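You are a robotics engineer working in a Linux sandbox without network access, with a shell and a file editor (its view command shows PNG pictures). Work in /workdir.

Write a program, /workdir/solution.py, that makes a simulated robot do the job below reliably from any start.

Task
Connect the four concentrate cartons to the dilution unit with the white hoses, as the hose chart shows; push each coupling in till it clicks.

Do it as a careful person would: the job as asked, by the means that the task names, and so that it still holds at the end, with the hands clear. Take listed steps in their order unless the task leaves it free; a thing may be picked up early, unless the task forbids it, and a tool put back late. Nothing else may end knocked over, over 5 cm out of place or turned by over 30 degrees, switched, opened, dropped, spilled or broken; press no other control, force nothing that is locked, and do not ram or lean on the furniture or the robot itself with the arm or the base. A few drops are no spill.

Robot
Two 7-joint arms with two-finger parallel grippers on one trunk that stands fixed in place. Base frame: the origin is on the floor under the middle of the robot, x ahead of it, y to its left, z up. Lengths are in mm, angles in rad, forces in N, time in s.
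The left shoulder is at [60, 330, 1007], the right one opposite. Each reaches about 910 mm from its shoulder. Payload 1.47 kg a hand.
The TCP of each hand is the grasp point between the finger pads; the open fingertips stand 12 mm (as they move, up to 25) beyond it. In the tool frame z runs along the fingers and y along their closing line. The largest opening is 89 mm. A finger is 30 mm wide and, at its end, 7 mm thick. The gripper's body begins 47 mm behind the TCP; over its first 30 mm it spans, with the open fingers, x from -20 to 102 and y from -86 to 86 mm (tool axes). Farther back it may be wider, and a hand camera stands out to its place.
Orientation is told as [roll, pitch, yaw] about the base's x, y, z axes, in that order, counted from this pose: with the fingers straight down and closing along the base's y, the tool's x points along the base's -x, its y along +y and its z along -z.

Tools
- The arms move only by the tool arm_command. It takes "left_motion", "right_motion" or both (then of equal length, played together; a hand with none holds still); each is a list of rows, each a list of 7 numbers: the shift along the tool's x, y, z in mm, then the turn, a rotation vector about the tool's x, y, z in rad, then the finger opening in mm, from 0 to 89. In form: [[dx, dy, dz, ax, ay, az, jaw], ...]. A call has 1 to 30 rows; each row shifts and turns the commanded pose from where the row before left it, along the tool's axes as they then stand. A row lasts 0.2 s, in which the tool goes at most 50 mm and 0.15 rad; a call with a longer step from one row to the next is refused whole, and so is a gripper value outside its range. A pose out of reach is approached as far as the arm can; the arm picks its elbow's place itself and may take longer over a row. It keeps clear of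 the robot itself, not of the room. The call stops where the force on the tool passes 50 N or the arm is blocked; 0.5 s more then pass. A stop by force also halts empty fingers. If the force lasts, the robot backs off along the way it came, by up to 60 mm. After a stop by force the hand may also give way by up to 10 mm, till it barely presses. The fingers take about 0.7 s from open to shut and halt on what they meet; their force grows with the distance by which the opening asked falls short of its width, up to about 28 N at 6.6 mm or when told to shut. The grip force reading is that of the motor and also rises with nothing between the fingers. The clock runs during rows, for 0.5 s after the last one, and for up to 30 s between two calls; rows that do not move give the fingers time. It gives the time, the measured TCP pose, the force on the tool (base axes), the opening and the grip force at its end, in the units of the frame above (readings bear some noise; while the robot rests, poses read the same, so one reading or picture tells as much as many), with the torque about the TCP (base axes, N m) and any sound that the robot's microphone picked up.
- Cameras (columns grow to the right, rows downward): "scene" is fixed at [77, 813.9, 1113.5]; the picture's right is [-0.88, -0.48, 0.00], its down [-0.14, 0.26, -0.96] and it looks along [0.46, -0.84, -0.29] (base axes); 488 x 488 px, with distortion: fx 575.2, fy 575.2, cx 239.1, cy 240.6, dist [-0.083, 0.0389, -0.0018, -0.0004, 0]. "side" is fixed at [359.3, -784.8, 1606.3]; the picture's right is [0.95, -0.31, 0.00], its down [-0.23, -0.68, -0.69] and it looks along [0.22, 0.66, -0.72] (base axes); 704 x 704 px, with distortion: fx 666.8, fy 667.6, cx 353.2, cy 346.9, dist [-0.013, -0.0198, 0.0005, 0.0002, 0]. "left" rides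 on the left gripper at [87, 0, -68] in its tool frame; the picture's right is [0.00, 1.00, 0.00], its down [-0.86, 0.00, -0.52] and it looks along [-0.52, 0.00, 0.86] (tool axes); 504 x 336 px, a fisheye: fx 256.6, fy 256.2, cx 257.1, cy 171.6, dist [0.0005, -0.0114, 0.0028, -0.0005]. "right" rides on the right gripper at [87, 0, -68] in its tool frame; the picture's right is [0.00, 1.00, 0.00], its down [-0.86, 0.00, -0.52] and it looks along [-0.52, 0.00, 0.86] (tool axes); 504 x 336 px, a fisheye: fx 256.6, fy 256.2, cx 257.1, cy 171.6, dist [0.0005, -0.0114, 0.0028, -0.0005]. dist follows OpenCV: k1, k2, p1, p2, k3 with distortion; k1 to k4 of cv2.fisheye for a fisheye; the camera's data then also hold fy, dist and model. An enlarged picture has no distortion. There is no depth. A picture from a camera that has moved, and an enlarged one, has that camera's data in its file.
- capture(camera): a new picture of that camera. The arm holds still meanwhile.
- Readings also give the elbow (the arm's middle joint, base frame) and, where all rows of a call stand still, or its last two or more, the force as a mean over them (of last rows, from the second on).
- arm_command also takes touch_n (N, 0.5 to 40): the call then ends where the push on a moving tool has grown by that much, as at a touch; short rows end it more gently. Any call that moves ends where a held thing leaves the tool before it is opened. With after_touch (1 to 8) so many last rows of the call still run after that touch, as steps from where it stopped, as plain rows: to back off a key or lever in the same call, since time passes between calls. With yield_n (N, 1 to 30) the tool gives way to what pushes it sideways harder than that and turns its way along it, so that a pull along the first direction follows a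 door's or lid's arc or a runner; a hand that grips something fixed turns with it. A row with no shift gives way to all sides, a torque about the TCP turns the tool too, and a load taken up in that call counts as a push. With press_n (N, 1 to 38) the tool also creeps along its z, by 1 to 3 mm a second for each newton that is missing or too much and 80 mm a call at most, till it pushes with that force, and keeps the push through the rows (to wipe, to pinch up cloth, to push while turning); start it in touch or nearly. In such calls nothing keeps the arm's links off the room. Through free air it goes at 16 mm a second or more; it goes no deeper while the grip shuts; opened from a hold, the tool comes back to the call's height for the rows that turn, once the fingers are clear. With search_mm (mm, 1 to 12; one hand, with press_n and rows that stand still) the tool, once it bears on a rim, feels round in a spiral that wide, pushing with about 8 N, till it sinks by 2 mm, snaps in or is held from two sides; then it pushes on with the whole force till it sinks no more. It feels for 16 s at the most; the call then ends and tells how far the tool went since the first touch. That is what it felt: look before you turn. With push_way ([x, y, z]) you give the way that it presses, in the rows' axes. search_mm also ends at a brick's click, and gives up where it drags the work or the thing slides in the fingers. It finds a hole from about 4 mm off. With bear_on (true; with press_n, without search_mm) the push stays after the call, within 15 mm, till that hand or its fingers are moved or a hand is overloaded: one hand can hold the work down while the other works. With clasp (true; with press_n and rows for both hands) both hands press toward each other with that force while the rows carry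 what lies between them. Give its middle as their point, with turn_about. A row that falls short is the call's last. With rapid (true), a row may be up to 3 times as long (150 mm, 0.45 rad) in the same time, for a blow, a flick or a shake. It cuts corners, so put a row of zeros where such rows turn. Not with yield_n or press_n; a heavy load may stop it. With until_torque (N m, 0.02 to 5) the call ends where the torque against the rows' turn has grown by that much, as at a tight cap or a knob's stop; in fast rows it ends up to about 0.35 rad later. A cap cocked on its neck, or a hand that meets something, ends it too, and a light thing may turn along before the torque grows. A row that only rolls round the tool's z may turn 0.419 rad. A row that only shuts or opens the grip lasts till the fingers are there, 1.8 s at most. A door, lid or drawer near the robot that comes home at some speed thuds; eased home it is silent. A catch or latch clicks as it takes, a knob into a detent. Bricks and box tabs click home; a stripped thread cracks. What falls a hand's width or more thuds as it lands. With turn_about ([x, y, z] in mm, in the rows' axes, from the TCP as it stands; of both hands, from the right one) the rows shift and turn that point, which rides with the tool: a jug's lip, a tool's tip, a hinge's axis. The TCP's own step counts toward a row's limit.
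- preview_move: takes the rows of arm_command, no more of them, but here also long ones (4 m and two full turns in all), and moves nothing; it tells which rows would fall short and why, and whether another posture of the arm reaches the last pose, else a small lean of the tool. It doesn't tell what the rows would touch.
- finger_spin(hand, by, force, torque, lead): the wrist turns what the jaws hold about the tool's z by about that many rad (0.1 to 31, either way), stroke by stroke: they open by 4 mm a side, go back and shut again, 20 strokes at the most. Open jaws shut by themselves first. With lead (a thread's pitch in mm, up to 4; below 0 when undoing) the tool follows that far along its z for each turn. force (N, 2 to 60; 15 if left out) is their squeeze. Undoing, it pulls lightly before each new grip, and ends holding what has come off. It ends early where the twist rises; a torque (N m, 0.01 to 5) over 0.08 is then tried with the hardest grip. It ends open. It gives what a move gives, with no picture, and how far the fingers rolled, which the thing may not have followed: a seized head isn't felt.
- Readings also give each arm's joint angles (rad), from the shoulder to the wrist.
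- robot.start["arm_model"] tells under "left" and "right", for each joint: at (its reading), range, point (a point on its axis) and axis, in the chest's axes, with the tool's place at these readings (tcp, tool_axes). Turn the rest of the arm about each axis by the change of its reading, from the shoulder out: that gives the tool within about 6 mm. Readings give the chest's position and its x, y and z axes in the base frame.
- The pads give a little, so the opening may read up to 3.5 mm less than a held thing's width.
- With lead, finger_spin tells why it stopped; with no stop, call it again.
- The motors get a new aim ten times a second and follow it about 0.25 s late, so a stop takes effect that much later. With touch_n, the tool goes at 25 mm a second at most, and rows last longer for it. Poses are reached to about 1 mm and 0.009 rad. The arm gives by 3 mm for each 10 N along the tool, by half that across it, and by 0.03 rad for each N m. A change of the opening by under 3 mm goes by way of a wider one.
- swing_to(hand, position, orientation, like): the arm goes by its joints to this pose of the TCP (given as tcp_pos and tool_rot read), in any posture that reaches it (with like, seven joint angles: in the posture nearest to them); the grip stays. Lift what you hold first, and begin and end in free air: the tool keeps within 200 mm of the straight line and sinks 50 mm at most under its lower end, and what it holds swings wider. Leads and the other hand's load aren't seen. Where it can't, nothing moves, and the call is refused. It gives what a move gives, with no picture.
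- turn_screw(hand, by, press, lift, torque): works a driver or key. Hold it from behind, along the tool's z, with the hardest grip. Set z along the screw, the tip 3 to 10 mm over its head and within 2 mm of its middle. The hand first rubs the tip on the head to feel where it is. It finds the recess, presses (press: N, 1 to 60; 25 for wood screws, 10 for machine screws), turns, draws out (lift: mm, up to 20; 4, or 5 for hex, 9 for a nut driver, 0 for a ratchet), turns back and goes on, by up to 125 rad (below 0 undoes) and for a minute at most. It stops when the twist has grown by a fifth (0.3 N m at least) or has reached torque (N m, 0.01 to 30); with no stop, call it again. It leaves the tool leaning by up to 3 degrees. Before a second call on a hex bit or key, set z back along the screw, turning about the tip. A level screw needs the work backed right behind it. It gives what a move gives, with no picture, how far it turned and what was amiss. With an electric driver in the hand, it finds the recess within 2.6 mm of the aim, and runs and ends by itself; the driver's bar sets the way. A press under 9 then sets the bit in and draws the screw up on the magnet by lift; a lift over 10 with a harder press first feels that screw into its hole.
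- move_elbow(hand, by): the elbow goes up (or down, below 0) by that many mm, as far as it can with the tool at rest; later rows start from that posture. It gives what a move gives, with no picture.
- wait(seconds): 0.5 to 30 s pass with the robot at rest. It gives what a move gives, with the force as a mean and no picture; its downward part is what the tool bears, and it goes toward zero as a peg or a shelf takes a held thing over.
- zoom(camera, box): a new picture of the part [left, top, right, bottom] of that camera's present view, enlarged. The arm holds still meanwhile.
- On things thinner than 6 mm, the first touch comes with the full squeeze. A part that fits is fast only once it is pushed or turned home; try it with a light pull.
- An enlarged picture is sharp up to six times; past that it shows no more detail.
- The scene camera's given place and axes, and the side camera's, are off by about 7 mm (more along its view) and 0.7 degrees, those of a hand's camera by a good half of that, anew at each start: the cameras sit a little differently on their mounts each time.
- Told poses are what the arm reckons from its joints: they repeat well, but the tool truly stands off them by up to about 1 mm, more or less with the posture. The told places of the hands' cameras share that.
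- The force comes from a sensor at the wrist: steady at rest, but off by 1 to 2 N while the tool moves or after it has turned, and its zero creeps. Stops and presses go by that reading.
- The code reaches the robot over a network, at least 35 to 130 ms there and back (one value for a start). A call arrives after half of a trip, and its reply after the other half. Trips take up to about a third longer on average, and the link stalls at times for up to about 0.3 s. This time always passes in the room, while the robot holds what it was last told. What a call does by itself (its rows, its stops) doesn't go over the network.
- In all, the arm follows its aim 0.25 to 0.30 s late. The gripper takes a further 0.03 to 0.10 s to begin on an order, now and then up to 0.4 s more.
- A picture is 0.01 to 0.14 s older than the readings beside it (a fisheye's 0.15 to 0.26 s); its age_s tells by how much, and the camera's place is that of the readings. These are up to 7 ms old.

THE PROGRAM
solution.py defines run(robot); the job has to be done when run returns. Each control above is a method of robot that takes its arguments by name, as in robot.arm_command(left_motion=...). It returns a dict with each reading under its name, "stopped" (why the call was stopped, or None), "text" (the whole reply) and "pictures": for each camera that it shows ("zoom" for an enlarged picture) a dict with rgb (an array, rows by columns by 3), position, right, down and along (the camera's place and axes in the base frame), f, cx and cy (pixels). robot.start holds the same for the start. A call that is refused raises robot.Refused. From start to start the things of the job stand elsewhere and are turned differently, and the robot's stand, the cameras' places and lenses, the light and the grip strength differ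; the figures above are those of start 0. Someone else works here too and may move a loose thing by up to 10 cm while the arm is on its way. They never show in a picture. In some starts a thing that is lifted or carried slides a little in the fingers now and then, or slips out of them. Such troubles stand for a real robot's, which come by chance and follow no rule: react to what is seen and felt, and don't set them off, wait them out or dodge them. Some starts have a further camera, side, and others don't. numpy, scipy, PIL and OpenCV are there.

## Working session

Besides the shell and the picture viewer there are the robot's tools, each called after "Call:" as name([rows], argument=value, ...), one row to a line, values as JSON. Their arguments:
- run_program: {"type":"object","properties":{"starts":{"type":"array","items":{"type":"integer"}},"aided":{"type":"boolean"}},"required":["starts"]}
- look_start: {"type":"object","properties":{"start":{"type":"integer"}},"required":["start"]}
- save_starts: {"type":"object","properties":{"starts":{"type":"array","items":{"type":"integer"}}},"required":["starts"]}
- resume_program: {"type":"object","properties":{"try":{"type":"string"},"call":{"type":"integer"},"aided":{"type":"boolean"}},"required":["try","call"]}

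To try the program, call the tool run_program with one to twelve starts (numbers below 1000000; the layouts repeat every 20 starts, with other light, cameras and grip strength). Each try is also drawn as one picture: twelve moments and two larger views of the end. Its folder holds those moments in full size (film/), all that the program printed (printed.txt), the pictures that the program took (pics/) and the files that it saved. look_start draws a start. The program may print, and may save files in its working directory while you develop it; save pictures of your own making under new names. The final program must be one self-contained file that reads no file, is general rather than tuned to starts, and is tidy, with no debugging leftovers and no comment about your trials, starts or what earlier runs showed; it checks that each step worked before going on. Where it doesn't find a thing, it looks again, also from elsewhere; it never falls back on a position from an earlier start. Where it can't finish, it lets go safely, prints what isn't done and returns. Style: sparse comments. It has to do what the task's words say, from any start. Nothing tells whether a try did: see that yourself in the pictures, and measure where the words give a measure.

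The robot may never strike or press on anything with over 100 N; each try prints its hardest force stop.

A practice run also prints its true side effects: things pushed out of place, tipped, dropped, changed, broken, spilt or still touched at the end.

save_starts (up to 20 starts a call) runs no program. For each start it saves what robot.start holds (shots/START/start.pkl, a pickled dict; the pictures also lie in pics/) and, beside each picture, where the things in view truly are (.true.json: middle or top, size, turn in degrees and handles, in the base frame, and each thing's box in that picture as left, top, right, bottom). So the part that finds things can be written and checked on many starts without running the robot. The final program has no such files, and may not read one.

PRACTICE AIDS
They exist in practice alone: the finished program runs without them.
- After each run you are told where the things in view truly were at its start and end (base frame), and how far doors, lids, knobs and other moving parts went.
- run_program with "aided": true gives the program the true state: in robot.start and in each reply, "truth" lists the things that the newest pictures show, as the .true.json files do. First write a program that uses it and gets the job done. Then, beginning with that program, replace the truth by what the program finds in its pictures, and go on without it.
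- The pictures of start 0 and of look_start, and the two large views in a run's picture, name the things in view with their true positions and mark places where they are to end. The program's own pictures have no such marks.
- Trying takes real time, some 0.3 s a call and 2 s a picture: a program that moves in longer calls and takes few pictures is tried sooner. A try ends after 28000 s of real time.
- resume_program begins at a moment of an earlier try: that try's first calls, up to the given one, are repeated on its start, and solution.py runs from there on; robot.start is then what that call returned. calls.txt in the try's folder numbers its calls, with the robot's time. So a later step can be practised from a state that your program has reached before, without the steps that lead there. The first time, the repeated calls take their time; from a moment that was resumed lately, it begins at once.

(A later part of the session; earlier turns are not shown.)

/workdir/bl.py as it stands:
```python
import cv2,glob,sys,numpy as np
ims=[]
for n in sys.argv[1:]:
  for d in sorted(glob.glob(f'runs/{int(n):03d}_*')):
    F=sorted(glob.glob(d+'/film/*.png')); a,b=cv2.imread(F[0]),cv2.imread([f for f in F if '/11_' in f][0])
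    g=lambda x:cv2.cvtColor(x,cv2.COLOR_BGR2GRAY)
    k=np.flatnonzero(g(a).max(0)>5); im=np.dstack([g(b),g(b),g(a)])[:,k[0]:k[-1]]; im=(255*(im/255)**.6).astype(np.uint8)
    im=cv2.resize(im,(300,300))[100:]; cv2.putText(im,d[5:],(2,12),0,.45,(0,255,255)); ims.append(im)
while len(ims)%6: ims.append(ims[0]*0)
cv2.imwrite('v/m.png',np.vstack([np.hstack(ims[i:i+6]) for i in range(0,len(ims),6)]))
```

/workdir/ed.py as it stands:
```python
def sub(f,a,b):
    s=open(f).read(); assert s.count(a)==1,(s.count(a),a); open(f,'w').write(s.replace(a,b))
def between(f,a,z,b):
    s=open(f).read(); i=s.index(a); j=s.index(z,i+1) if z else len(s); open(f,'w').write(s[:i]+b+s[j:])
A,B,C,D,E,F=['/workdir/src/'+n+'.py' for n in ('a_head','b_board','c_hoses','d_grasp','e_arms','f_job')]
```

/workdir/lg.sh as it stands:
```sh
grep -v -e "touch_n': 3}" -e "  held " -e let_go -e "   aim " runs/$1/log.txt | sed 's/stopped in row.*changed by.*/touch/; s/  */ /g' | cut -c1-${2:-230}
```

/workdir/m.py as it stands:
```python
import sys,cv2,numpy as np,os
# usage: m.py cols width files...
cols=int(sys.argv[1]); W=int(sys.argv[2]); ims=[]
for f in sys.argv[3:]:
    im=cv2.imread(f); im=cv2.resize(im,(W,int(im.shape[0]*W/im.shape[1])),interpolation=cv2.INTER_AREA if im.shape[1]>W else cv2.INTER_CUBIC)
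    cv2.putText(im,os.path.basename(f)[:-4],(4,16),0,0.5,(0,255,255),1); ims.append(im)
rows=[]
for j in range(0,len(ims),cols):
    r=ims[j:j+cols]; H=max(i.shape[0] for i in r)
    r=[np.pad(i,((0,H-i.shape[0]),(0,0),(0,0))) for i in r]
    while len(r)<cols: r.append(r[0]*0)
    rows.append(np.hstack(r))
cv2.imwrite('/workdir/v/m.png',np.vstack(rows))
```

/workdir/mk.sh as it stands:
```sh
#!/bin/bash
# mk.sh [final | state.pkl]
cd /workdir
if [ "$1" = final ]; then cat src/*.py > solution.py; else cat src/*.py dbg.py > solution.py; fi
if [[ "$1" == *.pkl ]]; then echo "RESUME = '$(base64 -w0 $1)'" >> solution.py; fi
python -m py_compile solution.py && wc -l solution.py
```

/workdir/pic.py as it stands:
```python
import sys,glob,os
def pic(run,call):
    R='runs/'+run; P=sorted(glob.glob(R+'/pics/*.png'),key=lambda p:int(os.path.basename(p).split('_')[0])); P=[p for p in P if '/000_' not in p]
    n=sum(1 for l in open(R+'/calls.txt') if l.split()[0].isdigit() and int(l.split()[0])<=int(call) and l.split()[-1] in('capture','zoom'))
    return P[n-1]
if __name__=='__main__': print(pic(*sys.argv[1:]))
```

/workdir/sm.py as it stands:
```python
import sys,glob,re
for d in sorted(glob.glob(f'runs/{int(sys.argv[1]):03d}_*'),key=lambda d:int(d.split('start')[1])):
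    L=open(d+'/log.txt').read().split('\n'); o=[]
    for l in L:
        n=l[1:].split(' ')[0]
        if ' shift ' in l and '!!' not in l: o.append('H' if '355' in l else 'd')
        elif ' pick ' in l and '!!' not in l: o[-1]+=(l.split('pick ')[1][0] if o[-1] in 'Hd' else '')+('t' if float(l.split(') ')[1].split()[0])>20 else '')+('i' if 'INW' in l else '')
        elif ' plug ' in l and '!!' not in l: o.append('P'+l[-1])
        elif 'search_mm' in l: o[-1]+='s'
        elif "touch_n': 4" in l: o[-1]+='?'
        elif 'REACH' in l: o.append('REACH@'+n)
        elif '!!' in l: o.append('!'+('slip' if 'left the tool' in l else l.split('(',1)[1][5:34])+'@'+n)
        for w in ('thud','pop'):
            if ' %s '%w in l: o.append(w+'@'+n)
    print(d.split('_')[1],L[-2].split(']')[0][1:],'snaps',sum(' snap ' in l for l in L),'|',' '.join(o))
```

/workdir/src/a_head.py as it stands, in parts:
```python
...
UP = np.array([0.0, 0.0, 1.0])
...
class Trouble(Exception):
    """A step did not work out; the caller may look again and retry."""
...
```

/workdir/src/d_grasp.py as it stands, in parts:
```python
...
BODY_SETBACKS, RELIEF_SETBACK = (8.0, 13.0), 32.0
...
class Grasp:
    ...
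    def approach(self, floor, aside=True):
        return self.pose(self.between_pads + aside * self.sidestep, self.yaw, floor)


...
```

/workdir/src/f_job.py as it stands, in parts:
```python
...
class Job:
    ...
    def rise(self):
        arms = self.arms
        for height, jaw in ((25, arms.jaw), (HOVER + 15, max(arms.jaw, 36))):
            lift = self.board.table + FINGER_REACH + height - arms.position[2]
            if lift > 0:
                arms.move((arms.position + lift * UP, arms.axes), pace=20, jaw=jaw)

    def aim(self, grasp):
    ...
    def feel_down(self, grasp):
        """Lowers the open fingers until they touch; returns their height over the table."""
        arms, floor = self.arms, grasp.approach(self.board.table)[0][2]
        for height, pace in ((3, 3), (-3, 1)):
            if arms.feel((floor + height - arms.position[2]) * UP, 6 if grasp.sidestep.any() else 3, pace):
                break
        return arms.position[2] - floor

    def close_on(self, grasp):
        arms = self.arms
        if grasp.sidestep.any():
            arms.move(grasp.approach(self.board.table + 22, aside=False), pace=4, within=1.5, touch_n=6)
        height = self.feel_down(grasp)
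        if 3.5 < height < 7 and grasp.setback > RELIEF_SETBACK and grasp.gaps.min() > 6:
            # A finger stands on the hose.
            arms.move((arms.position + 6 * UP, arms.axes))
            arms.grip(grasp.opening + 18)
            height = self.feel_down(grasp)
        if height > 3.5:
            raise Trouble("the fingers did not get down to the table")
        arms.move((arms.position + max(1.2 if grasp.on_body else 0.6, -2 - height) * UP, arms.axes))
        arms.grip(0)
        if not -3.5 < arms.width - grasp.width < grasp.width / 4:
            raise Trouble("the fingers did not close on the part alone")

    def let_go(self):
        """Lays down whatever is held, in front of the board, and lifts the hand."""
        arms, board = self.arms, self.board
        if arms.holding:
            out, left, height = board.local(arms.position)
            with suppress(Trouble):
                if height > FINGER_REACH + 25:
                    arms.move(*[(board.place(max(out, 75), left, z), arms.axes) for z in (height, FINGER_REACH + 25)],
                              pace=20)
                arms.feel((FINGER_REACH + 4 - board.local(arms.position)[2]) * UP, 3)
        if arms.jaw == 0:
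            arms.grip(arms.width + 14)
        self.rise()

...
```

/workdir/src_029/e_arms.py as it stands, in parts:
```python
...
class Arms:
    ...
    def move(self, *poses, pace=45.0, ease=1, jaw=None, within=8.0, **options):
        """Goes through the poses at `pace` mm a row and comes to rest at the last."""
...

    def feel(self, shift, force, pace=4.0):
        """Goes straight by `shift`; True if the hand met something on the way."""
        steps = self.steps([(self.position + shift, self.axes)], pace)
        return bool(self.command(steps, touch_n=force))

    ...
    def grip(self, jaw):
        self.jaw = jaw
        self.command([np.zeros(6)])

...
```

```bash
cd /workdir && grep -e survey -e pick -e '!!' -e shift -e plug -e DROP -e pop runs/034_start35/log.txt | sed 's/stopped in row.*changed by.*/touch/; s/  */ /g' | cut -c1-100
```

```text
[7 291s] survey r 58 (51,18,-11° 0.88 ?)
[8 291s] plug 6
[8 291s] pick r (51,18,-11° 0.88 ?) 8.0 [6.5 6.5] ss0 
[17 307s] DROP
[20 310s] !! plug Trouble('dropped on purpose')
[27 316s] survey r 58 (37,-82,-38° 0.77 ?)
[27 316s] shift [(-12, 14.0)]
[28 316s] pick r (37,-82,-38° 0.77 ?) 45.5 [6.5 6.5] ss0 
[38 332s] !! pick Trouble('the fingers did not close on the part alone')
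[45 339s] survey r 58 (24,-101,-40° 0.71 ?)
[45 339s] shift [(-10, 14.0)]
[46 339s] pick r (24,-101,-40° 0.71 ?) 65.5 [6.5 6.5] ss2 
[57 356s] !! pick Trouble('the fingers did not close on the part alone')
[64 363s] survey r 58 (26,-90,-38° 0.78 ?)
[64 363s] shift [(30, 14.0)]
[65 363s] pick r (26,-90,-38° 0.78 ?) 85.5 [6.5 6.5] ss0 
[85 404s] survey r 58 (27,-10,-18° 0.83 ?)
[85 404s] shift [(4, 14.0)]
[86 404s] pick r (27,-10,-18° 0.83 ?) 45.5 [6.5 6.5] ss0 
[105 434s] survey r 58 (49,-10,-27° 0.89 ?)
[106 434s] plug 6
[106 434s] pick r (49,-10,-27° 0.89 ?) 8.0 [6.5 6.5] ss0 
[131 476s] survey l 440 (-22,430,18° 0.87 R) (-8,468,19° 0.87 L) (78,537,4° 0.86 R) (79,575,2° 0.87 
[131 476s] shift [(148, 355.0)]
[132 476s] pick l (-8,468,19° 0.87 L) 135.5 [6.5 6.5] ss0 
[152 510s] survey l 238 (101,94,-31° 0.82 L) (87,130,-5° 0.86 R)
[154 515s] plug 1
[154 515s] pick r (101,94,-31° 0.82 L) 8.0 [6.5 4.2] ss0 
[178 550s] survey r 146 (53,262,53° 0.91 ?)
[179 550s] plug 4
[179 550s] pick r (53,262,53° 0.91 ?) 8.0 [6.5 6.5] ss0 
[188 567s] DROP
[191 569s] !! plug Trouble('dropped on purpose')
[197 574s] survey r 146 (33,53,-34° 0.80 ?)
[197 574s] shift [(135, 14.0)]
[198 574s] pick r (33,53,-34° 0.80 ?) 45.5 [6.5 6.5] ss22 
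[201 579s] !! aim Trouble('the hose is not where it was')
[207 585s] survey r 146 (24,35,-36° 0.72 ?)
[207 585s] shift [(138, 14.0)]
[208 585s] pick r (24,35,-36° 0.72 ?) 65.5 [6.5 6.5] ss22 
[216 598s] !! pick Trouble('the fingers did not get down to the table')
[223 605s] survey r 146 (61,23,-48° 0.82 ?)
[224 605s] plug 4
[224 605s] pick r (61,23,-48° 0.82 ?) 8.0 [6.5 6.5] ss0 
[236 625s] !! plug Trouble('the coupling has tipped in the fingers')
[246 636s] survey r 146 (60,42,-44° 0.83 ?)
[247 636s] plug 4
[247 636s] pick r (60,42,-44° 0.83 ?) 8.0 [6.5 6.2] ss6 
[280 714s] survey l 440 (78,537,3° 0.86 R) (79,576,2° 0.87 L)
[280 714s] shift [(214, 14.0)]
[282 718s] pick r (78,537,3° 0.86 R) 8.0 [6.5 6.5] ss0 
[302 750s] survey r 303 (84,216,-2° 0.82 R) (158,392,52° 0.88 L)
[303 750s] plug 0
[303 750s] pick r (158,392,52° 0.88 L) 8.0 [6.5 6.5] ss0 
[328 787s] survey r 242 (50,211,-6° 0.86 ?)
[329 787s] plug 3
[329 787s] pick r (50,211,-6° 0.86 ?) 8.0 [6.5 6.5] ss0 
[339 804s] DROP
[342 806s] !! plug Trouble('dropped on purpose')
[348 812s] survey r 242 (53,90,-38° 0.63 ?)
[349 812s] plug 3
[349 812s] pick r (53,90,-38° 0.63 ?) 13.0 [6.5 6.5] ss8 
```

```bash
cd /workdir && grep -e shut -e aim runs/034_start35/log.txt | tr -s ' ' | tr '\n' ';' | cut -c1-1500; R=runs/034_start35; python m.py 4 400 $R/sv_027.png $R/sv_045.png $R/sv_085.png $R/sv_152.png $R/sv_197.png $R/sv_223.png $R/sv_246.png $R/sv_348.png
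```

```text
[11 296s] aim [-0.1 -0.6 0. ] 0.1;[16 304s] shut 14.8;[31 321s] aim [-3.7 -4.7 0. ] 0.0;[36 329s] shut 0.0;[49 344s] aim [0.6 0.8 0. ] 0.0;[55 354s] shut 0.0;[68 368s] aim [-0.6 -0.8 0. ] 0.0;[73 376s] shut 4.0;[89 409s] aim [0.2 0.5 0. ] 0.0;[94 416s] shut 4.8;[109 439s] aim [-0.4 0.6 -0. ] 1.5;[115 448s] shut 15.2;[135 482s] aim [ 0.2 -1. 0. ] 0.0;[140 490s] shut 5.2;[157 520s] aim [0.1 1.3 0. ] -0.1;[162 528s] shut 14.8;[182 555s] aim [-0.9 0.4 -0. ] 0.0;[187 563s] shut 14.8;[201 579s] !! aim Trouble('the hose is not where it was');[211 590s] aim [-3.2 -5.1 0. ] 0.0;[227 610s] aim [ 1.2 -7.6 -0. ] 1.9;[232 619s] shut 14.0;[250 641s] aim [0. 0. 0.] 0.0;[256 650s] shut 14.8;[269 700s] shut 14.8;[285 725s] aim [-0.8 0.2 -0. ] -0.2;[291 734s] shut 14.8;[306 756s] aim [-1.6 -0.4 -0. ] 2.3;[311 764s] shut 14.8;[332 792s] aim [-0.8 0.1 -0. ] 2.2;[338 801s] shut 14.8;[352 817s] aim [ 1.4 -0.5 -0. ] -2.0;[358 827s] shut 14.8;[371 869s] shut 15.2;
```

View /workdir/v/m.png

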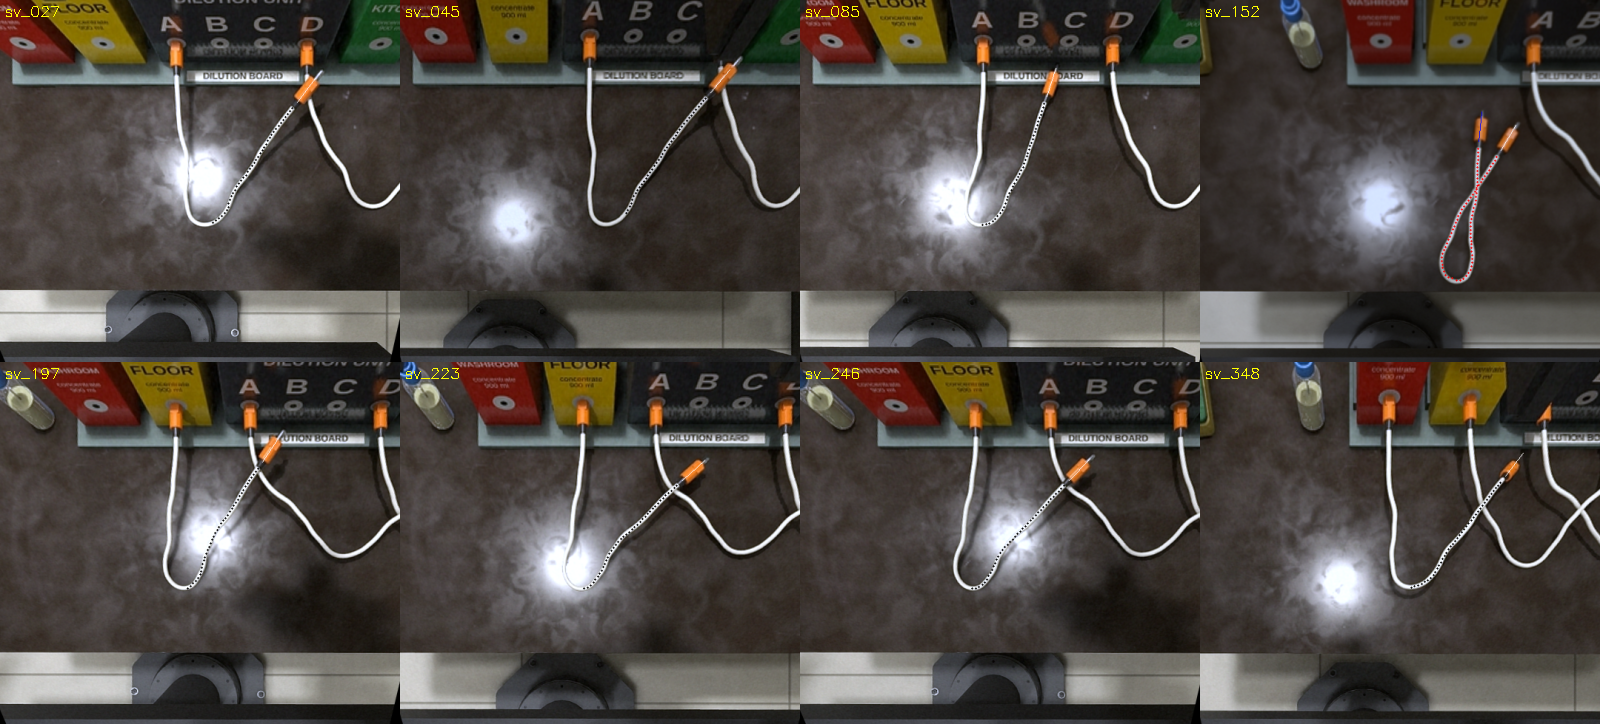

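```bash
cd /workdir && python - <<'E'
from ed import *
between(F,'    def close_on','    def let_go','''    def close_on(self, grasp):
        arms, roomy = self.arms, grasp.setback > RELIEF_SETBACK and grasp.gaps.min() > 6
        if grasp.sidestep.any():
            arms.move(grasp.approach(self.board.table + 22, aside=False), pace=4, within=1.5, touch_n=6)
        height = self.feel_down(grasp)
        if roomy and 3.5 < height < 7:
            # A finger stands on the hose.
            arms.lift(6)
            arms.grip(grasp.opening + 18)
            height = self.feel_down(grasp)
        if height > 3.5:
            raise Trouble("the fingers did not get down to the table")
        arms.lift(max(1.2 if grasp.on_body else 0.6, -2 - height))
        arms.grip(0)
        if roomy and not arms.holding:
            # A hose that rests on another passes above the pads.
            arms.grip(grasp.opening + 18)
            arms.lift(30)
            arms.grip(0)
        if not -3.5 < arms.width - grasp.width < grasp.width / 4:
            raise Trouble("the fingers did not close on the part alone")

''')
sub(E,'''    def feel(self, shift''','''    def lift(self, height, **options):
        self.move((self.position + height * UP, self.axes), pace=20, **options)

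    def feel(self, shift''')
sub(F,'''                arms.move((arms.position + lift * UP, arms.axes), pace=20, jaw=jaw)
''','''                arms.lift(lift, jaw=jaw)
''')
E
./mk.sh; python bl.py 29
```

```text
1365 solution.py
```

View /workdir/v/m.png

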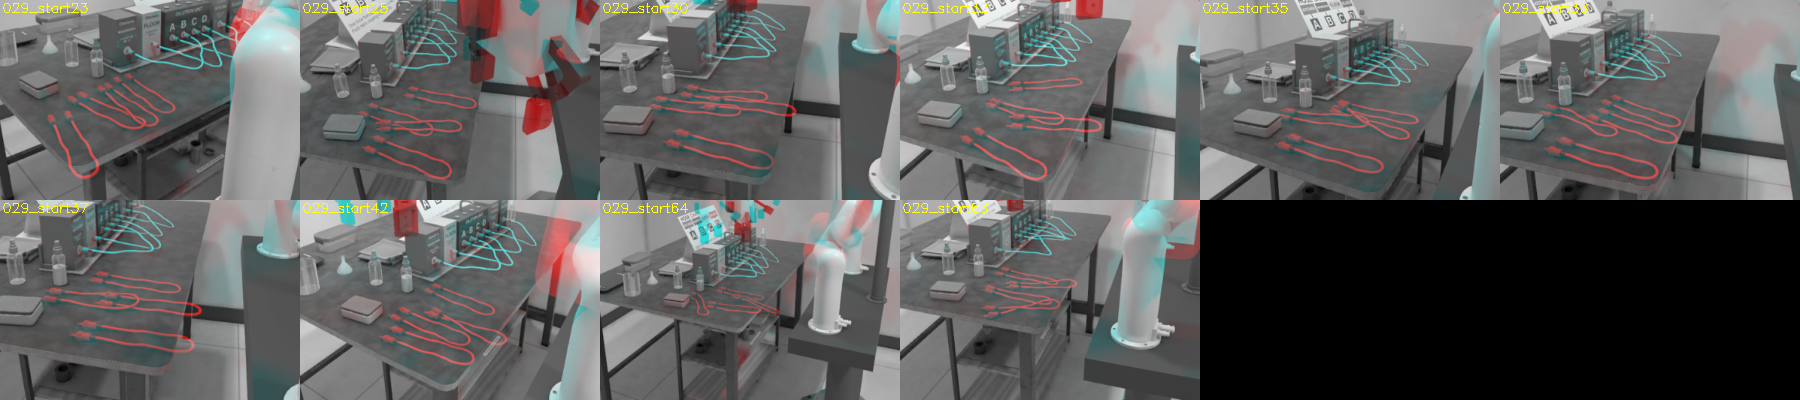

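Call:
run_program(starts=[40,61,47,48,49,51,53,54,58,59])

```text
start 40: the program ran to its end; ended at 569 s after 355 calls; force stops 0; side effects: none; picture: runs/035_start40/film.png
truly, at the start (base frame, mm): white suction hose middle [380.0, 335.0, 733.0]; orange hose coupling middle [498.0, 365.0, 737.0], turned -85.0 degrees; orange hose coupling middle [501.0, 326.0, 737.0], turned -85.0 degrees; white suction hose middle [476.0, 239.0, 737.0]; orange hose coupling middle [575.0, 300.0, 739.0], turned 130.0 degrees; orange hose coupling middle [591.0, 272.0, 738.0], turned 102.0 degrees; white suction hose middle [461.0, 202.0, 735.0]; orange hose coupling middle [580.0, 208.0, 738.0], turned -97.0 degrees; orange hose coupling middle [580.0, 174.0, 737.0], turned -93.0 degrees; white suction hose middle [468.0, 73.0, 734.0]; orange hose coupling middle [580.0, 119.0, 737.0], turned -77.0 degrees; orange hose coupling middle [589.0, 81.0, 737.0], turned -77.0 degrees; blue spray button middle [670.0, 150.0, 837.0], slid to -0.0 (shut 0.0, open 5.0); blue spray head middle [670.0, 150.0, 805.0], turned 0.0 degrees
truly, at the end (base frame, mm): white suction hose middle [541.0, -68.0, 771.0]; orange hose coupling middle [644.0, 52.0, 785.0], turned -89.0 degrees; orange hose coupling middle [644.0, -184.0, 786.0], turned -90.0 degrees; white suction hose middle [536.0, -140.0, 764.0]; orange hose coupling middle [644.0, -44.0, 785.0], turned -89.0 degrees; orange hose coupling middle [644.0, -236.0, 786.0], turned -91.0 degrees; white suction hose middle [545.0, -253.0, 766.0]; orange hose coupling middle [644.0, -375.0, 786.0], turned 88.0 degrees; orange hose coupling middle [644.0, -132.0, 786.0], turned 91.0 degrees; white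 suction hose middle [535.0, -380.0, 760.0]; orange hose coupling middle [644.0, -288.0, 785.0], turned -89.0 degrees; orange hose coupling middle [643.0, -471.0, 785.0], turned -91.0 degrees
truly, parts that move: blue spray button slides from 0 (shut) to 5 (open) mm: -0 at the start, -0 to -0 on the way, -0 at the end; dip tube of the white head turns from -32 (shut) to 32 (open) degrees: -0.1 at the start, -0.1 to -0.1 on the way, -0.1 at the end; white spray button slides from 0 (shut) to 5 (open) mm: -0 at the start, -0 to -0 on the way, -0 at the end; dip tube of the blue head turns from -32 (shut) to 32 (open) degrees: -0.1 at the start, -0.1 to -0.1 on the way, -0.1 at the end
plugged 8

start 61: the program ran to its end; ended at 807 s after 514 calls; force stops 0; side effects: none; picture: runs/035_start61/film.png
truly, at the start (base frame, mm): white suction hose middle [427.0, 356.0, 733.0]; orange hose coupling middle [542.0, 316.0, 737.0], turned -118.0 degrees; orange hose coupling middle [524.0, 282.0, 738.0], turned -118.0 degrees; white suction hose middle [576.0, 181.0, 734.0]; orange hose coupling middle [697.0, 184.0, 737.0], turned -98.0 degrees; orange hose coupling middle [692.0, 145.0, 737.0], turned -98.0 degrees; white suction hose middle [395.0, 151.0, 735.0]; orange hose coupling middle [517.0, 141.0, 737.0], turned -104.0 degrees; orange hose coupling middle [503.0, 92.0, 738.0], turned -109.0 degrees; white suction hose middle [475.0, 95.0, 734.0]; orange hose coupling middle [595.0, 71.0, 737.0], turned -110.0 degrees; orange hose coupling middle [581.0, 34.0, 737.0], turned -111.0 degrees; blue spray button middle [670.0, 100.0, 837.0], slid to -0.0 (shut 0.0, open 5.0); yellow concentrate carton middle [700.0, -94.0, 813.0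], turned -90.0 degrees
truly, at the end (base frame, mm): white suction hose middle [541.0, -117.0, 772.0]; orange hose coupling middle [644.0, 2.0, 785.0], turned -89.0 degrees; orange hose coupling middle [644.0, -234.0, 786.0], turned -91.0 degrees; white suction hose middle [537.0, -191.0, 764.0]; orange hose coupling middle [644.0, -286.0, 786.0], turned 89.0 degrees; orange hose coupling middle [644.0, -94.0, 785.0], turned 91.0 degrees; white suction hose middle [542.0, -304.0, 772.0]; orange hose coupling middle [643.0, -183.0, 786.0], turned -88.0 degrees; orange hose coupling middle [644.0, -425.0, 786.0], turned -92.0 degrees; white suction hose middle [536.0, -430.0, 764.0]; orange hose coupling middle [644.0, -521.0, 786.0], turned 89.0 degrees; orange hose coupling middle [644.0, -339.0, 785.0], turned 92.0 degrees
truly, parts that move: blue spray button slides from 0 (shut) to 5 (open) mm: -0 at the start, -0 to -0 on the way, -0 at the end; dip tube of the white head turns from -32 (shut) to 32 (open) degrees: -0.1 at the start, -0.1 to -0.1 on the way, -0.1 at the end; white spray button slides from 0 (shut) to 5 (open) mm: -0 at the start, -0 to -0 on the way, -0 at the end; dip tube of the blue head turns from -32 (shut) to 32 (open) degrees: -0.1 at the start, -0.1 to -0.1 on the way, -0.1 at the end
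plugged 8

start 47: the program ran to its end; ended at 710 s after 417 calls; force stops 0; side effects: none; picture: runs/035_start47/film.png
truly, at the start (base frame, mm): white suction hose middle [447.0, 280.0, 733.0]; orange hose coupling middle [569.0, 276.0, 737.0], turned -101.0 degrees; orange hose coupling middle [561.0, 238.0, 737.0], turned -101.0 degrees; white suction hose middle [644.0, 134.0, 735.0]; orange hose coupling middle [745.0, 142.0, 737.0], turned -65.0 degrees; orange hose coupling middle [761.0, 107.0, 737.0], turned -65.0 degrees; white suction hose middle [529.0, 89.0, 734.0]; orange hose coupling middle [647.0, 118.0, 737.0], turned -86.0 degrees; orange hose coupling middle [650.0, 79.0, 737.0], turned -85.0 degrees; white suction hose middle [438.0, 35.0, 733.0]; orange hose coupling middle [560.0, 40.0, 737.0], turned -97.0 degrees; orange hose coupling middle [555.0, 1.0, 737.0], turned -97.0 degrees
truly, at the end (base frame, mm): white suction hose middle [592.0, -168.0, 769.0]; orange hose coupling middle [694.0, -48.0, 785.0], turned -89.0 degrees; orange hose coupling middle [694.0, -284.0, 786.0], turned -90.0 degrees; white suction hose middle [592.0, -226.0, 768.0]; orange hose coupling middle [694.0, -145.0, 786.0], turned -88.0 degrees; orange hose coupling middle [694.0, -336.0, 786.0], turned -90.0 degrees; white suction hose middle [596.0, -355.0, 764.0]; orange hose coupling middle [694.0, -476.0, 786.0], turned 89.0 degrees; orange hose coupling middle [694.0, -233.0, 785.0], turned 92.0 degrees; white suction hose middle [585.0, -481.0, 760.0]; orange hose coupling middle [694.0, -389.0, 785.0], turned -89.0 degrees; orange hose coupling middle [694.0, -572.0, 785.0], turned -91.0 degrees
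truly, parts that move: blue spray button slides from 0 (shut) to 5 (open) mm: -0 at the start, -0 to -0 on the way, -0 at the end; white spray button slides from 0 (shut) to 5 (open) mm: -0 at the start, -0 to -0 on the way, -0 at the end; dip tube of the white head turns from -32 (shut) to 32 (open) degrees: -0.1 at the start, -0.1 to -0.1 on the way, -0.1 at the end; dip tube of the blue head turns from -32 (shut) to 32 (open) degrees: -0.1 at the start, -0.1 to -0.1 on the way, -0.1 at the end
plugged 8

start 48: the program ran to its end; ended at 573 s after 345 calls; force stops 0; side effects: none; picture: runs/035_start48/film.png
truly, at the start (base frame, mm): white suction hose middle [345.0, 310.0, 734.0]; orange hose coupling middle [466.0, 318.0, 737.0], turned -95.0 degrees; orange hose coupling middle [462.0, 280.0, 737.0], turned -95.0 degrees; white suction hose middle [424.0, 231.0, 734.0]; orange hose coupling middle [545.0, 244.0, 737.0], turned -93.0 degrees; orange hose coupling middle [543.0, 205.0, 737.0], turned -93.0 degrees; white suction hose middle [341.0, 125.0, 734.0]; orange hose coupling middle [455.0, 165.0, 737.0], turned -80.0 degrees; orange hose coupling middle [462.0, 127.0, 737.0], turned -80.0 degrees; white suction hose middle [413.0, 81.0, 734.0]; orange hose coupling middle [536.0, 92.0, 737.0], turned -111.0 degrees; orange hose coupling middle [522.0, 55.0, 737.0], turned -111.0 degrees; yellow concentrate carton middle [650.0, -94.0, 813.0], turned -90.0 degrees; red concentrate carton middle [650.0, 2.0, 813.0], turned -90.0 degrees; blue spray button middle [620.0, 100.0, 837.0], slid to -0.0 (shut 0.0, open 5.0); blue spray head middle [620.0, 100.0, 805.0], turned 0.0 degrees
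truly, at the end (base frame, mm): white suction hose middle [492.0, -118.0, 767.0]; orange hose coupling middle [594.0, 1.0, 785.0], turned -88.0 degrees; orange hose coupling middle [594.0, -234.0, 785.0], turned -91.0 degrees; white suction hose middle [486.0, -191.0, 763.0]; orange hose coupling middle [594.0, -94.0, 785.0], turned -89.0 degrees; orange hose coupling middle [594.0, -286.0, 786.0], turned -91.0 degrees; white suction hose middle [494.0, -306.0, 764.0]; orange hose coupling middle [593.0, -183.0, 785.0], turned -88.0 degrees; orange hose coupling middle [594.0, -426.0, 786.0], turned -92.0 degrees; white suction hose middle [487.0, -441.0, 760.0]; orange hose coupling middle [594.0, -339.0, 785.0], turned -89.0 degrees; orange hose coupling middle [594.0, -521.0, 786.0], turned -92.0 degrees; green concentrate carton middle [652.0, -427.0, 813.0], turned -90.0 degrees; blue concentrate carton middle [652.0, -522.0, 813.0], turned -90.0 degrees; white spray button middle [612.0, -705.0, 839.0], slid to -0.0 (shut 0.0, open 5.0)
truly, parts that move: blue spray button slides from 0 (shut) to 5 (open) mm: -0 at the start, -0 to -0 on the way, -0 at the end; white spray button slides from 0 (shut) to 5 (open) mm: -0 at the start, -0 to -0 on the way, -0 at the end; dip tube of the white head turns from -32 (shut) to 32 (open) degrees: -0.1 at the start, -0.1 to -0.1 on the way, -0.1 at the end; dip tube of the blue head turns from -32 (shut) to 32 (open) degrees: -0.1 at the start, -0.1 to -0.1 on the way, -0.1 at the end
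plugged 8

start 49: the program ran to its end; ended at 498 s after 329 calls; force stops 0; side effects: none; picture: runs/035_start49/film.png
truly, at the start (base frame, mm): white suction hose middle [409.0, 419.0, 734.0]; orange hose coupling middle [531.0, 418.0, 737.0], turned -100.0 degrees; orange hose coupling middle [524.0, 379.0, 737.0], turned -100.0 degrees; white suction hose middle [419.0, 315.0, 734.0]; orange hose coupling middle [539.0, 337.0, 737.0], turned -89.0 degrees; orange hose coupling middle [539.0, 298.0, 737.0], turned -89.0 degrees; white suction hose middle [413.0, 251.0, 734.0]; orange hose coupling middle [535.0, 253.0, 737.0], turned -98.0 degrees; orange hose coupling middle [529.0, 215.0, 737.0], turned -98.0 degrees; white suction hose middle [437.0, 144.0, 734.0]; orange hose coupling middle [555.0, 173.0, 737.0], turned -85.0 degrees; orange hose coupling middle [558.0, 134.0, 737.0], turned -85.0 degrees; blue spray button middle [670.0, 200.0, 837.0], slid to -0.0 (shut 0.0, open 5.0); sponge middle [690.0, 370.0, 746.0]; blue spray head middle [670.0, 200.0, 805.0], turned 0.0 degrees; yellow concentrate carton middle [700.0, 6.0, 813.0], turned -90.0 degrees
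truly, at the end (base frame, mm): white suction hose middle [541.0, -17.0, 768.0]; orange hose coupling middle [643.0, 102.0, 785.0], turned -89.0 degrees; orange hose coupling middle [643.0, -133.0, 785.0], turned -91.0 degrees; white suction hose middle [536.0, -90.0, 763.0]; orange hose coupling middle [644.0, 6.0, 786.0], turned -89.0 degrees; orange hose coupling middle [643.0, -185.0, 785.0], turned -91.0 degrees; white suction hose middle [544.0, -206.0, 764.0]; orange hose coupling middle [643.0, -83.0, 786.0], turned -88.0 degrees; orange hose coupling middle [644.0, -326.0, 786.0], turned -91.0 degrees; white suction hose middle [535.0, -331.0, 760.0]; orange hose coupling middle [643.0, -238.0, 785.0], turned -89.0 degrees; orange hose coupling middle [644.0, -421.0, 786.0], turned -91.0 degrees; white spray button middle [663.0, -605.0, 839.0], slid to -0.0 (shut 0.0, open 5.0); white spray head middle [663.0, -605.0, 807.0], turned 70.0 degrees
truly, parts that move: blue spray button slides from 0 (shut) to 5 (open) mm: -0 at the start, -0 to -0 on the way, -0 at the end; white spray button slides from 0 (shut) to 5 (open) mm: -0 at the start, -0 to -0 on the way, -0 at the end; dip tube of the white head turns from -32 (shut) to 32 (open) degrees: -0.1 at the start, -0.1 to -0.1 on the way, -0.1 at the end; dip tube of the blue head turns from -32 (shut) to 32 (open) degrees: -0.1 at the start, -0.1 to -0.1 on the way, -0.1 at the end
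plugged 8

start 51: the program ran to its end; ended at 611 s after 395 calls; force stops 0; side effects: none; picture: runs/035_start51/film.png
truly, at the start (base frame, mm): white suction hose middle [462.0, 117.0, 740.0]; orange hose coupling middle [578.0, 147.0, 737.0], turned -86.0 degrees; orange hose coupling middle [581.0, 108.0, 737.0], turned -86.0 degrees; white suction hose middle [340.0, 201.0, 734.0]; orange hose coupling middle [461.0, 190.0, 737.0], turned -104.0 degrees; orange hose coupling middle [451.0, 152.0, 737.0], turned -104.0 degrees; white suction hose middle [383.0, 108.0, 734.0]; orange hose coupling middle [504.0, 108.0, 738.0], turned -99.0 degrees; orange hose coupling middle [498.0, 69.0, 737.0], turned -99.0 degrees; white suction hose middle [274.0, -34.0, 733.0]; orange hose coupling middle [383.0, 18.0, 737.0], turned -73.0 degrees; orange hose coupling middle [394.0, -19.0, 737.0], turned -73.0 degrees; blue spray button middle [570.0, 50.0, 837.0], slid to -0.0 (shut 0.0, open 5.0); blue spray head middle [570.0, 50.0, 805.0], turned 0.0 degrees; yellow concentrate carton middle [600.0, -144.0, 813.0], turned -90.0 degrees; red concentrate carton middle [600.0, -48.0, 813.0], turned -90.0 degrees
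truly, at the end (base frame, mm): white suction hose middle [435.0, -242.0, 767.0]; orange hose coupling middle [545.0, -144.0, 786.0], turned -89.0 degrees; orange hose coupling middle [544.0, -335.0, 785.0], turned -91.0 degrees; white suction hose middle [441.0, -168.0, 772.0]; orange hose coupling middle [544.0, -49.0, 785.0], turned -89.0 degrees; orange hose coupling middle [545.0, -284.0, 786.0], turned -91.0 degrees; white suction hose middle [445.0, -354.0, 767.0]; orange hose coupling middle [544.0, -475.0, 786.0], turned 89.0 degrees; orange hose coupling middle [544.0, -233.0, 785.0], turned 92.0 degrees; white suction hose middle [436.0, -481.0, 761.0]; orange hose coupling middle [544.0, -388.0, 786.0], turned -89.0 degrees; orange hose coupling middle [544.0, -571.0, 786.0], turned -91.0 degrees; green concentrate carton middle [602.0, -476.0, 813.0], turned -90.0 degrees; blue concentrate carton middle [602.0, -572.0, 813.0], turned -90.0 degrees; dilution unit middle [602.0, -310.0, 834.0], turned -90.0 degrees; white spray button middle [563.0, -755.0, 839.0], slid to -0.0 (shut 0.0, open 5.0)
truly, parts that move: blue spray button slides from 0 (shut) to 5 (open) mm: -0 at the start, -0 to -0 on the way, -0 at the end; white spray button slides from 0 (shut) to 5 (open) mm: -0 at the start, -0 to -0 on the way, -0 at the end; dip tube of the blue head turns from -32 (shut) to 32 (open) degrees: -0.1 at the start, -0.1 to -0.1 on the way, -0.1 at the end; dip tube of the white head turns from -32 (shut) to 32 (open) degrees: -0.1 at the start, -0.1 to -0.1 on the way, -0.1 at the end
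plugged 8

start 53: the program ran to its end; ended at 632 s after 371 calls; force stops 0; side effects: none; picture: runs/035_start53/film.png
truly, at the start (base frame, mm): white suction hose middle [450.0, 330.0, 734.0]; orange hose coupling middle [572.0, 330.0, 737.0], turned -99.0 degrees; orange hose coupling middle [566.0, 292.0, 737.0], turned -99.0 degrees; white suction hose middle [505.0, 220.0, 734.0]; orange hose coupling middle [626.0, 236.0, 737.0], turned -91.0 degrees; orange hose coupling middle [625.0, 197.0, 737.0], turned -92.0 degrees; white suction hose middle [404.0, 174.0, 731.0]; orange hose coupling middle [515.0, 137.0, 738.0], turned 76.0 degrees; orange hose coupling middle [503.0, 110.0, 739.0], turned 53.0 degrees; white suction hose middle [424.0, 1.0, 733.0]; orange hose coupling middle [518.0, 77.0, 737.0], turned -60.0 degrees; orange hose coupling middle [538.0, 43.0, 737.0], turned -60.0 degrees; yellow concentrate carton middle [699.0, -120.0, 813.0], turned -87.0 degrees; red concentrate carton middle [694.0, -24.0, 813.0], turned -87.0 degrees
truly, at the end (base frame, mm): white suction hose middle [542.0, -152.0, 771.0]; orange hose coupling middle [638.0, -27.0, 785.0], turned -86.0 degrees; orange hose coupling middle [650.0, -263.0, 786.0], turned -87.0 degrees; white suction hose middle [540.0, -225.0, 764.0]; orange hose coupling middle [643.0, -123.0, 786.0], turned -86.0 degrees; orange hose coupling middle [653.0, -315.0, 786.0], turned -88.0 degrees; white suction hose middle [555.0, -338.0, 766.0]; orange hose coupling middle [660.0, -454.0, 786.0], turned 91.0 degrees; orange hose coupling middle [647.0, -212.0, 786.0], turned 95.0 degrees; white suction hose middle [552.0, -465.0, 761.0]; orange hose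 coupling middle [655.0, -367.0, 786.0], turned -86.0 degrees; orange hose coupling middle [664.0, -550.0, 786.0], turned -88.0 degrees
truly, parts that move: blue spray button slides from 0 (shut) to 5 (open) mm: -0 at the start, -0 to -0 on the way, -0 at the end; white spray button slides from 0 (shut) to 5 (open) mm: -0 at the start, -0 to -0 on the way, -0 at the end; dip tube of the white head turns from -32 (shut) to 32 (open) degrees: -0.1 at the start, -0.1 to -0.1 on the way, -0.1 at the end; dip tube of the blue head turns from -32 (shut) to 32 (open) degrees: -0.1 at the start, -0.1 to -0.1 on the way, -0.1 at the end
plugged 8

start 54: the program ran to its end; ended at 628 s after 371 calls; force stops 0; side effects: none; picture: runs/035_start54/film.png
truly, at the start (base frame, mm): white suction hose middle [465.0, 260.0, 734.0]; orange hose coupling middle [584.0, 285.0, 737.0], turned -87.0 degrees; orange hose coupling middle [586.0, 246.0, 737.0], turned -87.0 degrees; white suction hose middle [391.0, 162.0, 734.0]; orange hose coupling middle [508.0, 193.0, 737.0], turned -84.0 degrees; orange hose coupling middle [512.0, 154.0, 737.0], turned -84.0 degrees; white suction hose middle [586.0, 138.0, 734.0]; orange hose coupling middle [707.0, 141.0, 737.0], turned -125.0 degrees; orange hose coupling middle [685.0, 109.0, 737.0], turned -125.0 degrees; white suction hose middle [387.0, 1.0, 733.0]; orange hose coupling middle [503.0, 38.0, 737.0], turned -81.0 degrees; orange hose coupling middle [508.0, -1.0, 737.0], turned -81.0 degrees; blue spray button middle [670.0, 50.0, 837.0], slid to -0.0 (shut 0.0, open 5.0); blue spray head middle [670.0, 50.0, 805.0], turned 0.0 degrees; yellow concentrate carton middle [700.0, -144.0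, 813.0], turned -90.0 degrees; red concentrate carton middle [700.0, -48.0, 813.0], turned -90.0 degrees
truly, at the end (base frame, mm): white suction hose middle [541.0, -168.0, 769.0]; orange hose coupling middle [644.0, -48.0, 785.0], turned -89.0 degrees; orange hose coupling middle [644.0, -284.0, 785.0], turned -91.0 degrees; white suction hose middle [536.0, -241.0, 761.0]; orange hose coupling middle [644.0, -145.0, 785.0], turned -89.0 degrees; orange hose coupling middle [644.0, -336.0, 785.0], turned -91.0 degrees; white suction hose middle [549.0, -347.0, 766.0]; orange hose coupling middle [644.0, -476.0, 786.0], turned 90.0 degrees; orange hose coupling middle [644.0, -233.0, 786.0], turned 92.0 degrees; white suction hose middle [535.0, -481.0, 761.0]; orange hose coupling middle [644.0, -389.0, 785.0], turned -89.0 degrees; orange hose coupling middle [644.0, -572.0, 785.0], turned -91.0 degrees
truly, parts that move: blue spray button slides from 0 (shut) to 5 (open) mm: -0 at the start, -0 to -0 on the way, -0 at the end; dip tube of the white head turns from -32 (shut) to 32 (open) degrees: -0.1 at the start, -0.1 to -0.1 on the way, -0.1 at the end; white spray button slides from 0 (shut) to 5 (open) mm: -0 at the start, -0 to -0 on the way, -0 at the end; dip tube of the blue head turns from -32 (shut) to 32 (open) degrees: -0.1 at the start, -0.1 to -0.1 on the way, -0.1 at the end
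plugged 8

start 58: the program ran to its end; ended at 668 s after 399 calls; force stops 0; side effects: none; picture: runs/035_start58/film.png
truly, at the start (base frame, mm): white suction hose middle [473.0, 261.0, 734.0]; orange hose coupling middle [594.0, 264.0, 737.0], turned -98.0 degrees; orange hose coupling middle [589.0, 225.0, 737.0], turned -98.0 degrees; white suction hose middle [455.0, 172.0, 734.0]; orange hose coupling middle [576.0, 187.0, 737.0], turned -92.0 degrees; orange hose coupling middle [575.0, 148.0, 737.0], turned -92.0 degrees; white suction hose middle [400.0, 99.0, 748.0]; orange hose coupling middle [513.0, 136.0, 738.0], turned -80.0 degrees; orange hose coupling middle [520.0, 108.0, 739.0], turned -67.0 degrees; white suction hose middle [463.0, 55.0, 734.0]; orange hose coupling middle [582.0, 26.0, 737.0], turned -111.0 degrees; orange hose coupling middle [564.0, -8.0, 737.0], turned -111.0 degrees; blue spray button middle [670.0, 50.0, 837.0], slid to -0.0 (shut 0.0, open 5.0); blue spray head middle [670.0, 50.0, 805.0], turned 0.0 degrees; sponge middle [690.0, 220.0, 746.0]; blue-topped spray bottle middle [670.0, 50.0, 776.0], turned 0.0 degrees
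truly, at the end (base frame, mm): white suction hose middle [528.0, -197.0, 768.0]; orange hose coupling middle [626.0, -75.0, 785.0], turned -87.0 degrees; orange hose coupling middle [634.0, -310.0, 786.0], turned -88.0 degrees; white suction hose middle [524.0, -271.0, 764.0]; orange hose coupling middle [629.0, -171.0, 785.0], turned -87.0 degrees; orange hose coupling middle [635.0, -362.0, 785.0], turned -89.0 degrees; white suction hose middle [536.0, -385.0, 767.0]; orange hose coupling middle [632.0, -259.0, 786.0], turned -86.0 degrees; orange hose coupling middle [640.0, -502.0, 786.0], turned -89.0 degrees; white suction hose middle [532.0, -510.0, 763.0]; orange hose coupling middle [643.0, -598.0, 785.0], turned 91.0 degrees; orange hose coupling middle [637.0, -415.0, 785.0], turned 93.0 degrees
truly, parts that move: blue spray button slides from 0 (shut) to 5 (open) mm: -0 at the start, -0 to -0 on the way, -0 at the end; white spray button slides from 0 (shut) to 5 (open) mm: -0 at the start, -0 to -0 on the way, -0 at the end; dip tube of the blue head turns from -32 (shut) to 32 (open) degrees: -0.1 at the start, -0.1 to -0.1 on the way, -0.1 at the end
plugged 8

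start 59: the program ran to its end; ended at 559 s after 349 calls; force stops 0; side effects: none; picture: runs/035_start59/film.png
truly, at the start (base frame, mm): white suction hose middle [361.0, 266.0, 734.0]; orange hose coupling middle [481.0, 281.0, 737.0], turned -92.0 degrees; orange hose coupling middle [480.0, 242.0, 737.0], turned -92.0 degrees; white suction hose middle [377.0, 183.0, 734.0]; orange hose coupling middle [496.0, 206.0, 737.0], turned -88.0 degrees; orange hose coupling middle [498.0, 167.0, 737.0], turned -88.0 degrees; white suction hose middle [410.0, 81.0, 734.0]; orange hose coupling middle [523.0, 127.0, 737.0], turned -77.0 degrees; orange hose coupling middle [532.0, 89.0, 737.0], turned -77.0 degrees; white suction hose middle [369.0, 19.0, 734.0]; orange hose coupling middle [489.0, 42.0, 737.0], turned -88.0 degrees; orange hose coupling middle [490.0, 3.0, 737.0], turned -88.0 degrees; blue spray button middle [620.0, 50.0, 837.0], slid to -0.0 (shut 0.0, open 5.0); blue spray head middle [620.0, 50.0, 805.0], turned 0.0 degrees; sponge middle [640.0, 220.0, 746.0]; blue-topped spray bottle middle [620.0, 50.0, 776.0], turned 0.0 degrees
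truly, at the end (base frame, mm): white suction hose middle [491.0, -167.0, 767.0]; orange hose coupling middle [593.0, -48.0, 785.0], turned -89.0 degrees; orange hose coupling middle [593.0, -284.0, 785.0], turned -91.0 degrees; white suction hose middle [486.0, -241.0, 763.0]; orange hose coupling middle [594.0, -144.0, 785.0], turned -89.0 degrees; orange hose coupling middle [594.0, -336.0, 786.0], turned -90.0 degrees; white suction hose middle [494.0, -355.0, 765.0]; orange hose coupling middle [594.0, -232.0, 786.0], turned -89.0 degrees; orange hose coupling middle [594.0, -475.0, 786.0], turned -92.0 degrees; white suction hose middle [486.0, -481.0, 761.0]; orange hose coupling middle [594.0, -388.0, 785.0], turned -89.0 degrees; orange hose coupling middle [594.0, -572.0, 786.0], turned -91.0 degrees; green concentrate carton middle [652.0, -476.0, 813.0], turned -90.0 degrees; blue concentrate carton middle [652.0, -572.0, 813.0], turned -90.0 degrees
truly, parts that move: blue spray button slides from 0 (shut) to 5 (open) mm: -0 at the start, -0 to -0 on the way, -0 at the end; dip tube of the white head turns from -32 (shut) to 32 (open) degrees: -0.1 at the start, -0.1 to -0.1 on the way, -0.1 at the end; white spray button slides from 0 (shut) to 5 (open) mm: -0 at the start, -0 to -0 on the way, -0 at the end; dip tube of the blue head turns from -32 (shut) to 32 (open) degrees: -0.1 at the start, -0.1 to -0.1 on the way, -0.1 at the end
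plugged 8
```

```bash
cd /workdir && cp -r src src_035 && python sm.py 35 | cut -c1-420; grep -h "shut" runs/035*/log.txt | wc -l; python m.py 2 800 $(python pic.py 035_start48 24) $(python pic.py 035_start48 343)
```

```text
start40 355 569s snaps 8 | dr P5i P7 Hlt drt P2s P6 dlt P1 P4 dl P0 P3s
start47 417 710s snaps 8 | REACH@34 dr P5iss P7i Hlt drt P2i P6 Hlt dl REACH@264 dr P1i P4 dl P0 P3
start48 345 573s snaps 8 | dr P5is P7i dr P2is P6s dr P1 P4 dl P0 P3s
start49 329 498s snaps 8 | dr P5i P7 dr P2 P6s dl P1s P4 dl P0 P3
start51 395 611s snaps 8 | REACH@34 dr P5is P7i Hrt !fingers did not get down to t@138 Hrt drt P2s P6 Hrt drt P1s P4s dr P0s P3
start53 371 632s snaps 8 | REACH@35 dr P5is P7is Hlt drt P2is P6s dlt P1is P4 dl P0 P3
start54 371 628s snaps 8 | REACH@35 dr P5i P7i Hlt Hrt P2is P6s dr P1i P4 dl P0 P3
start58 399 668s snaps 8 | REACH@36 Hrt Hrti drti P5 P7i dr P2i P6i dr P1i P4 dlt P0 P3
start59 349 559s snaps 8 | REACH@35 dr P5i P7is dr P2is P6 dr P1 P4s dr P0 P3
start61 514 807s snaps 8 | Hlt drt P5i P7 dr P2i P6 Hlt drt !hose is not where it was')@243 Hrt dr P1s drt P4 !fingers did not get down to t@344 P4 !fingers did not get down to t@359 drt drt P4 dl P0 P3s
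136
```

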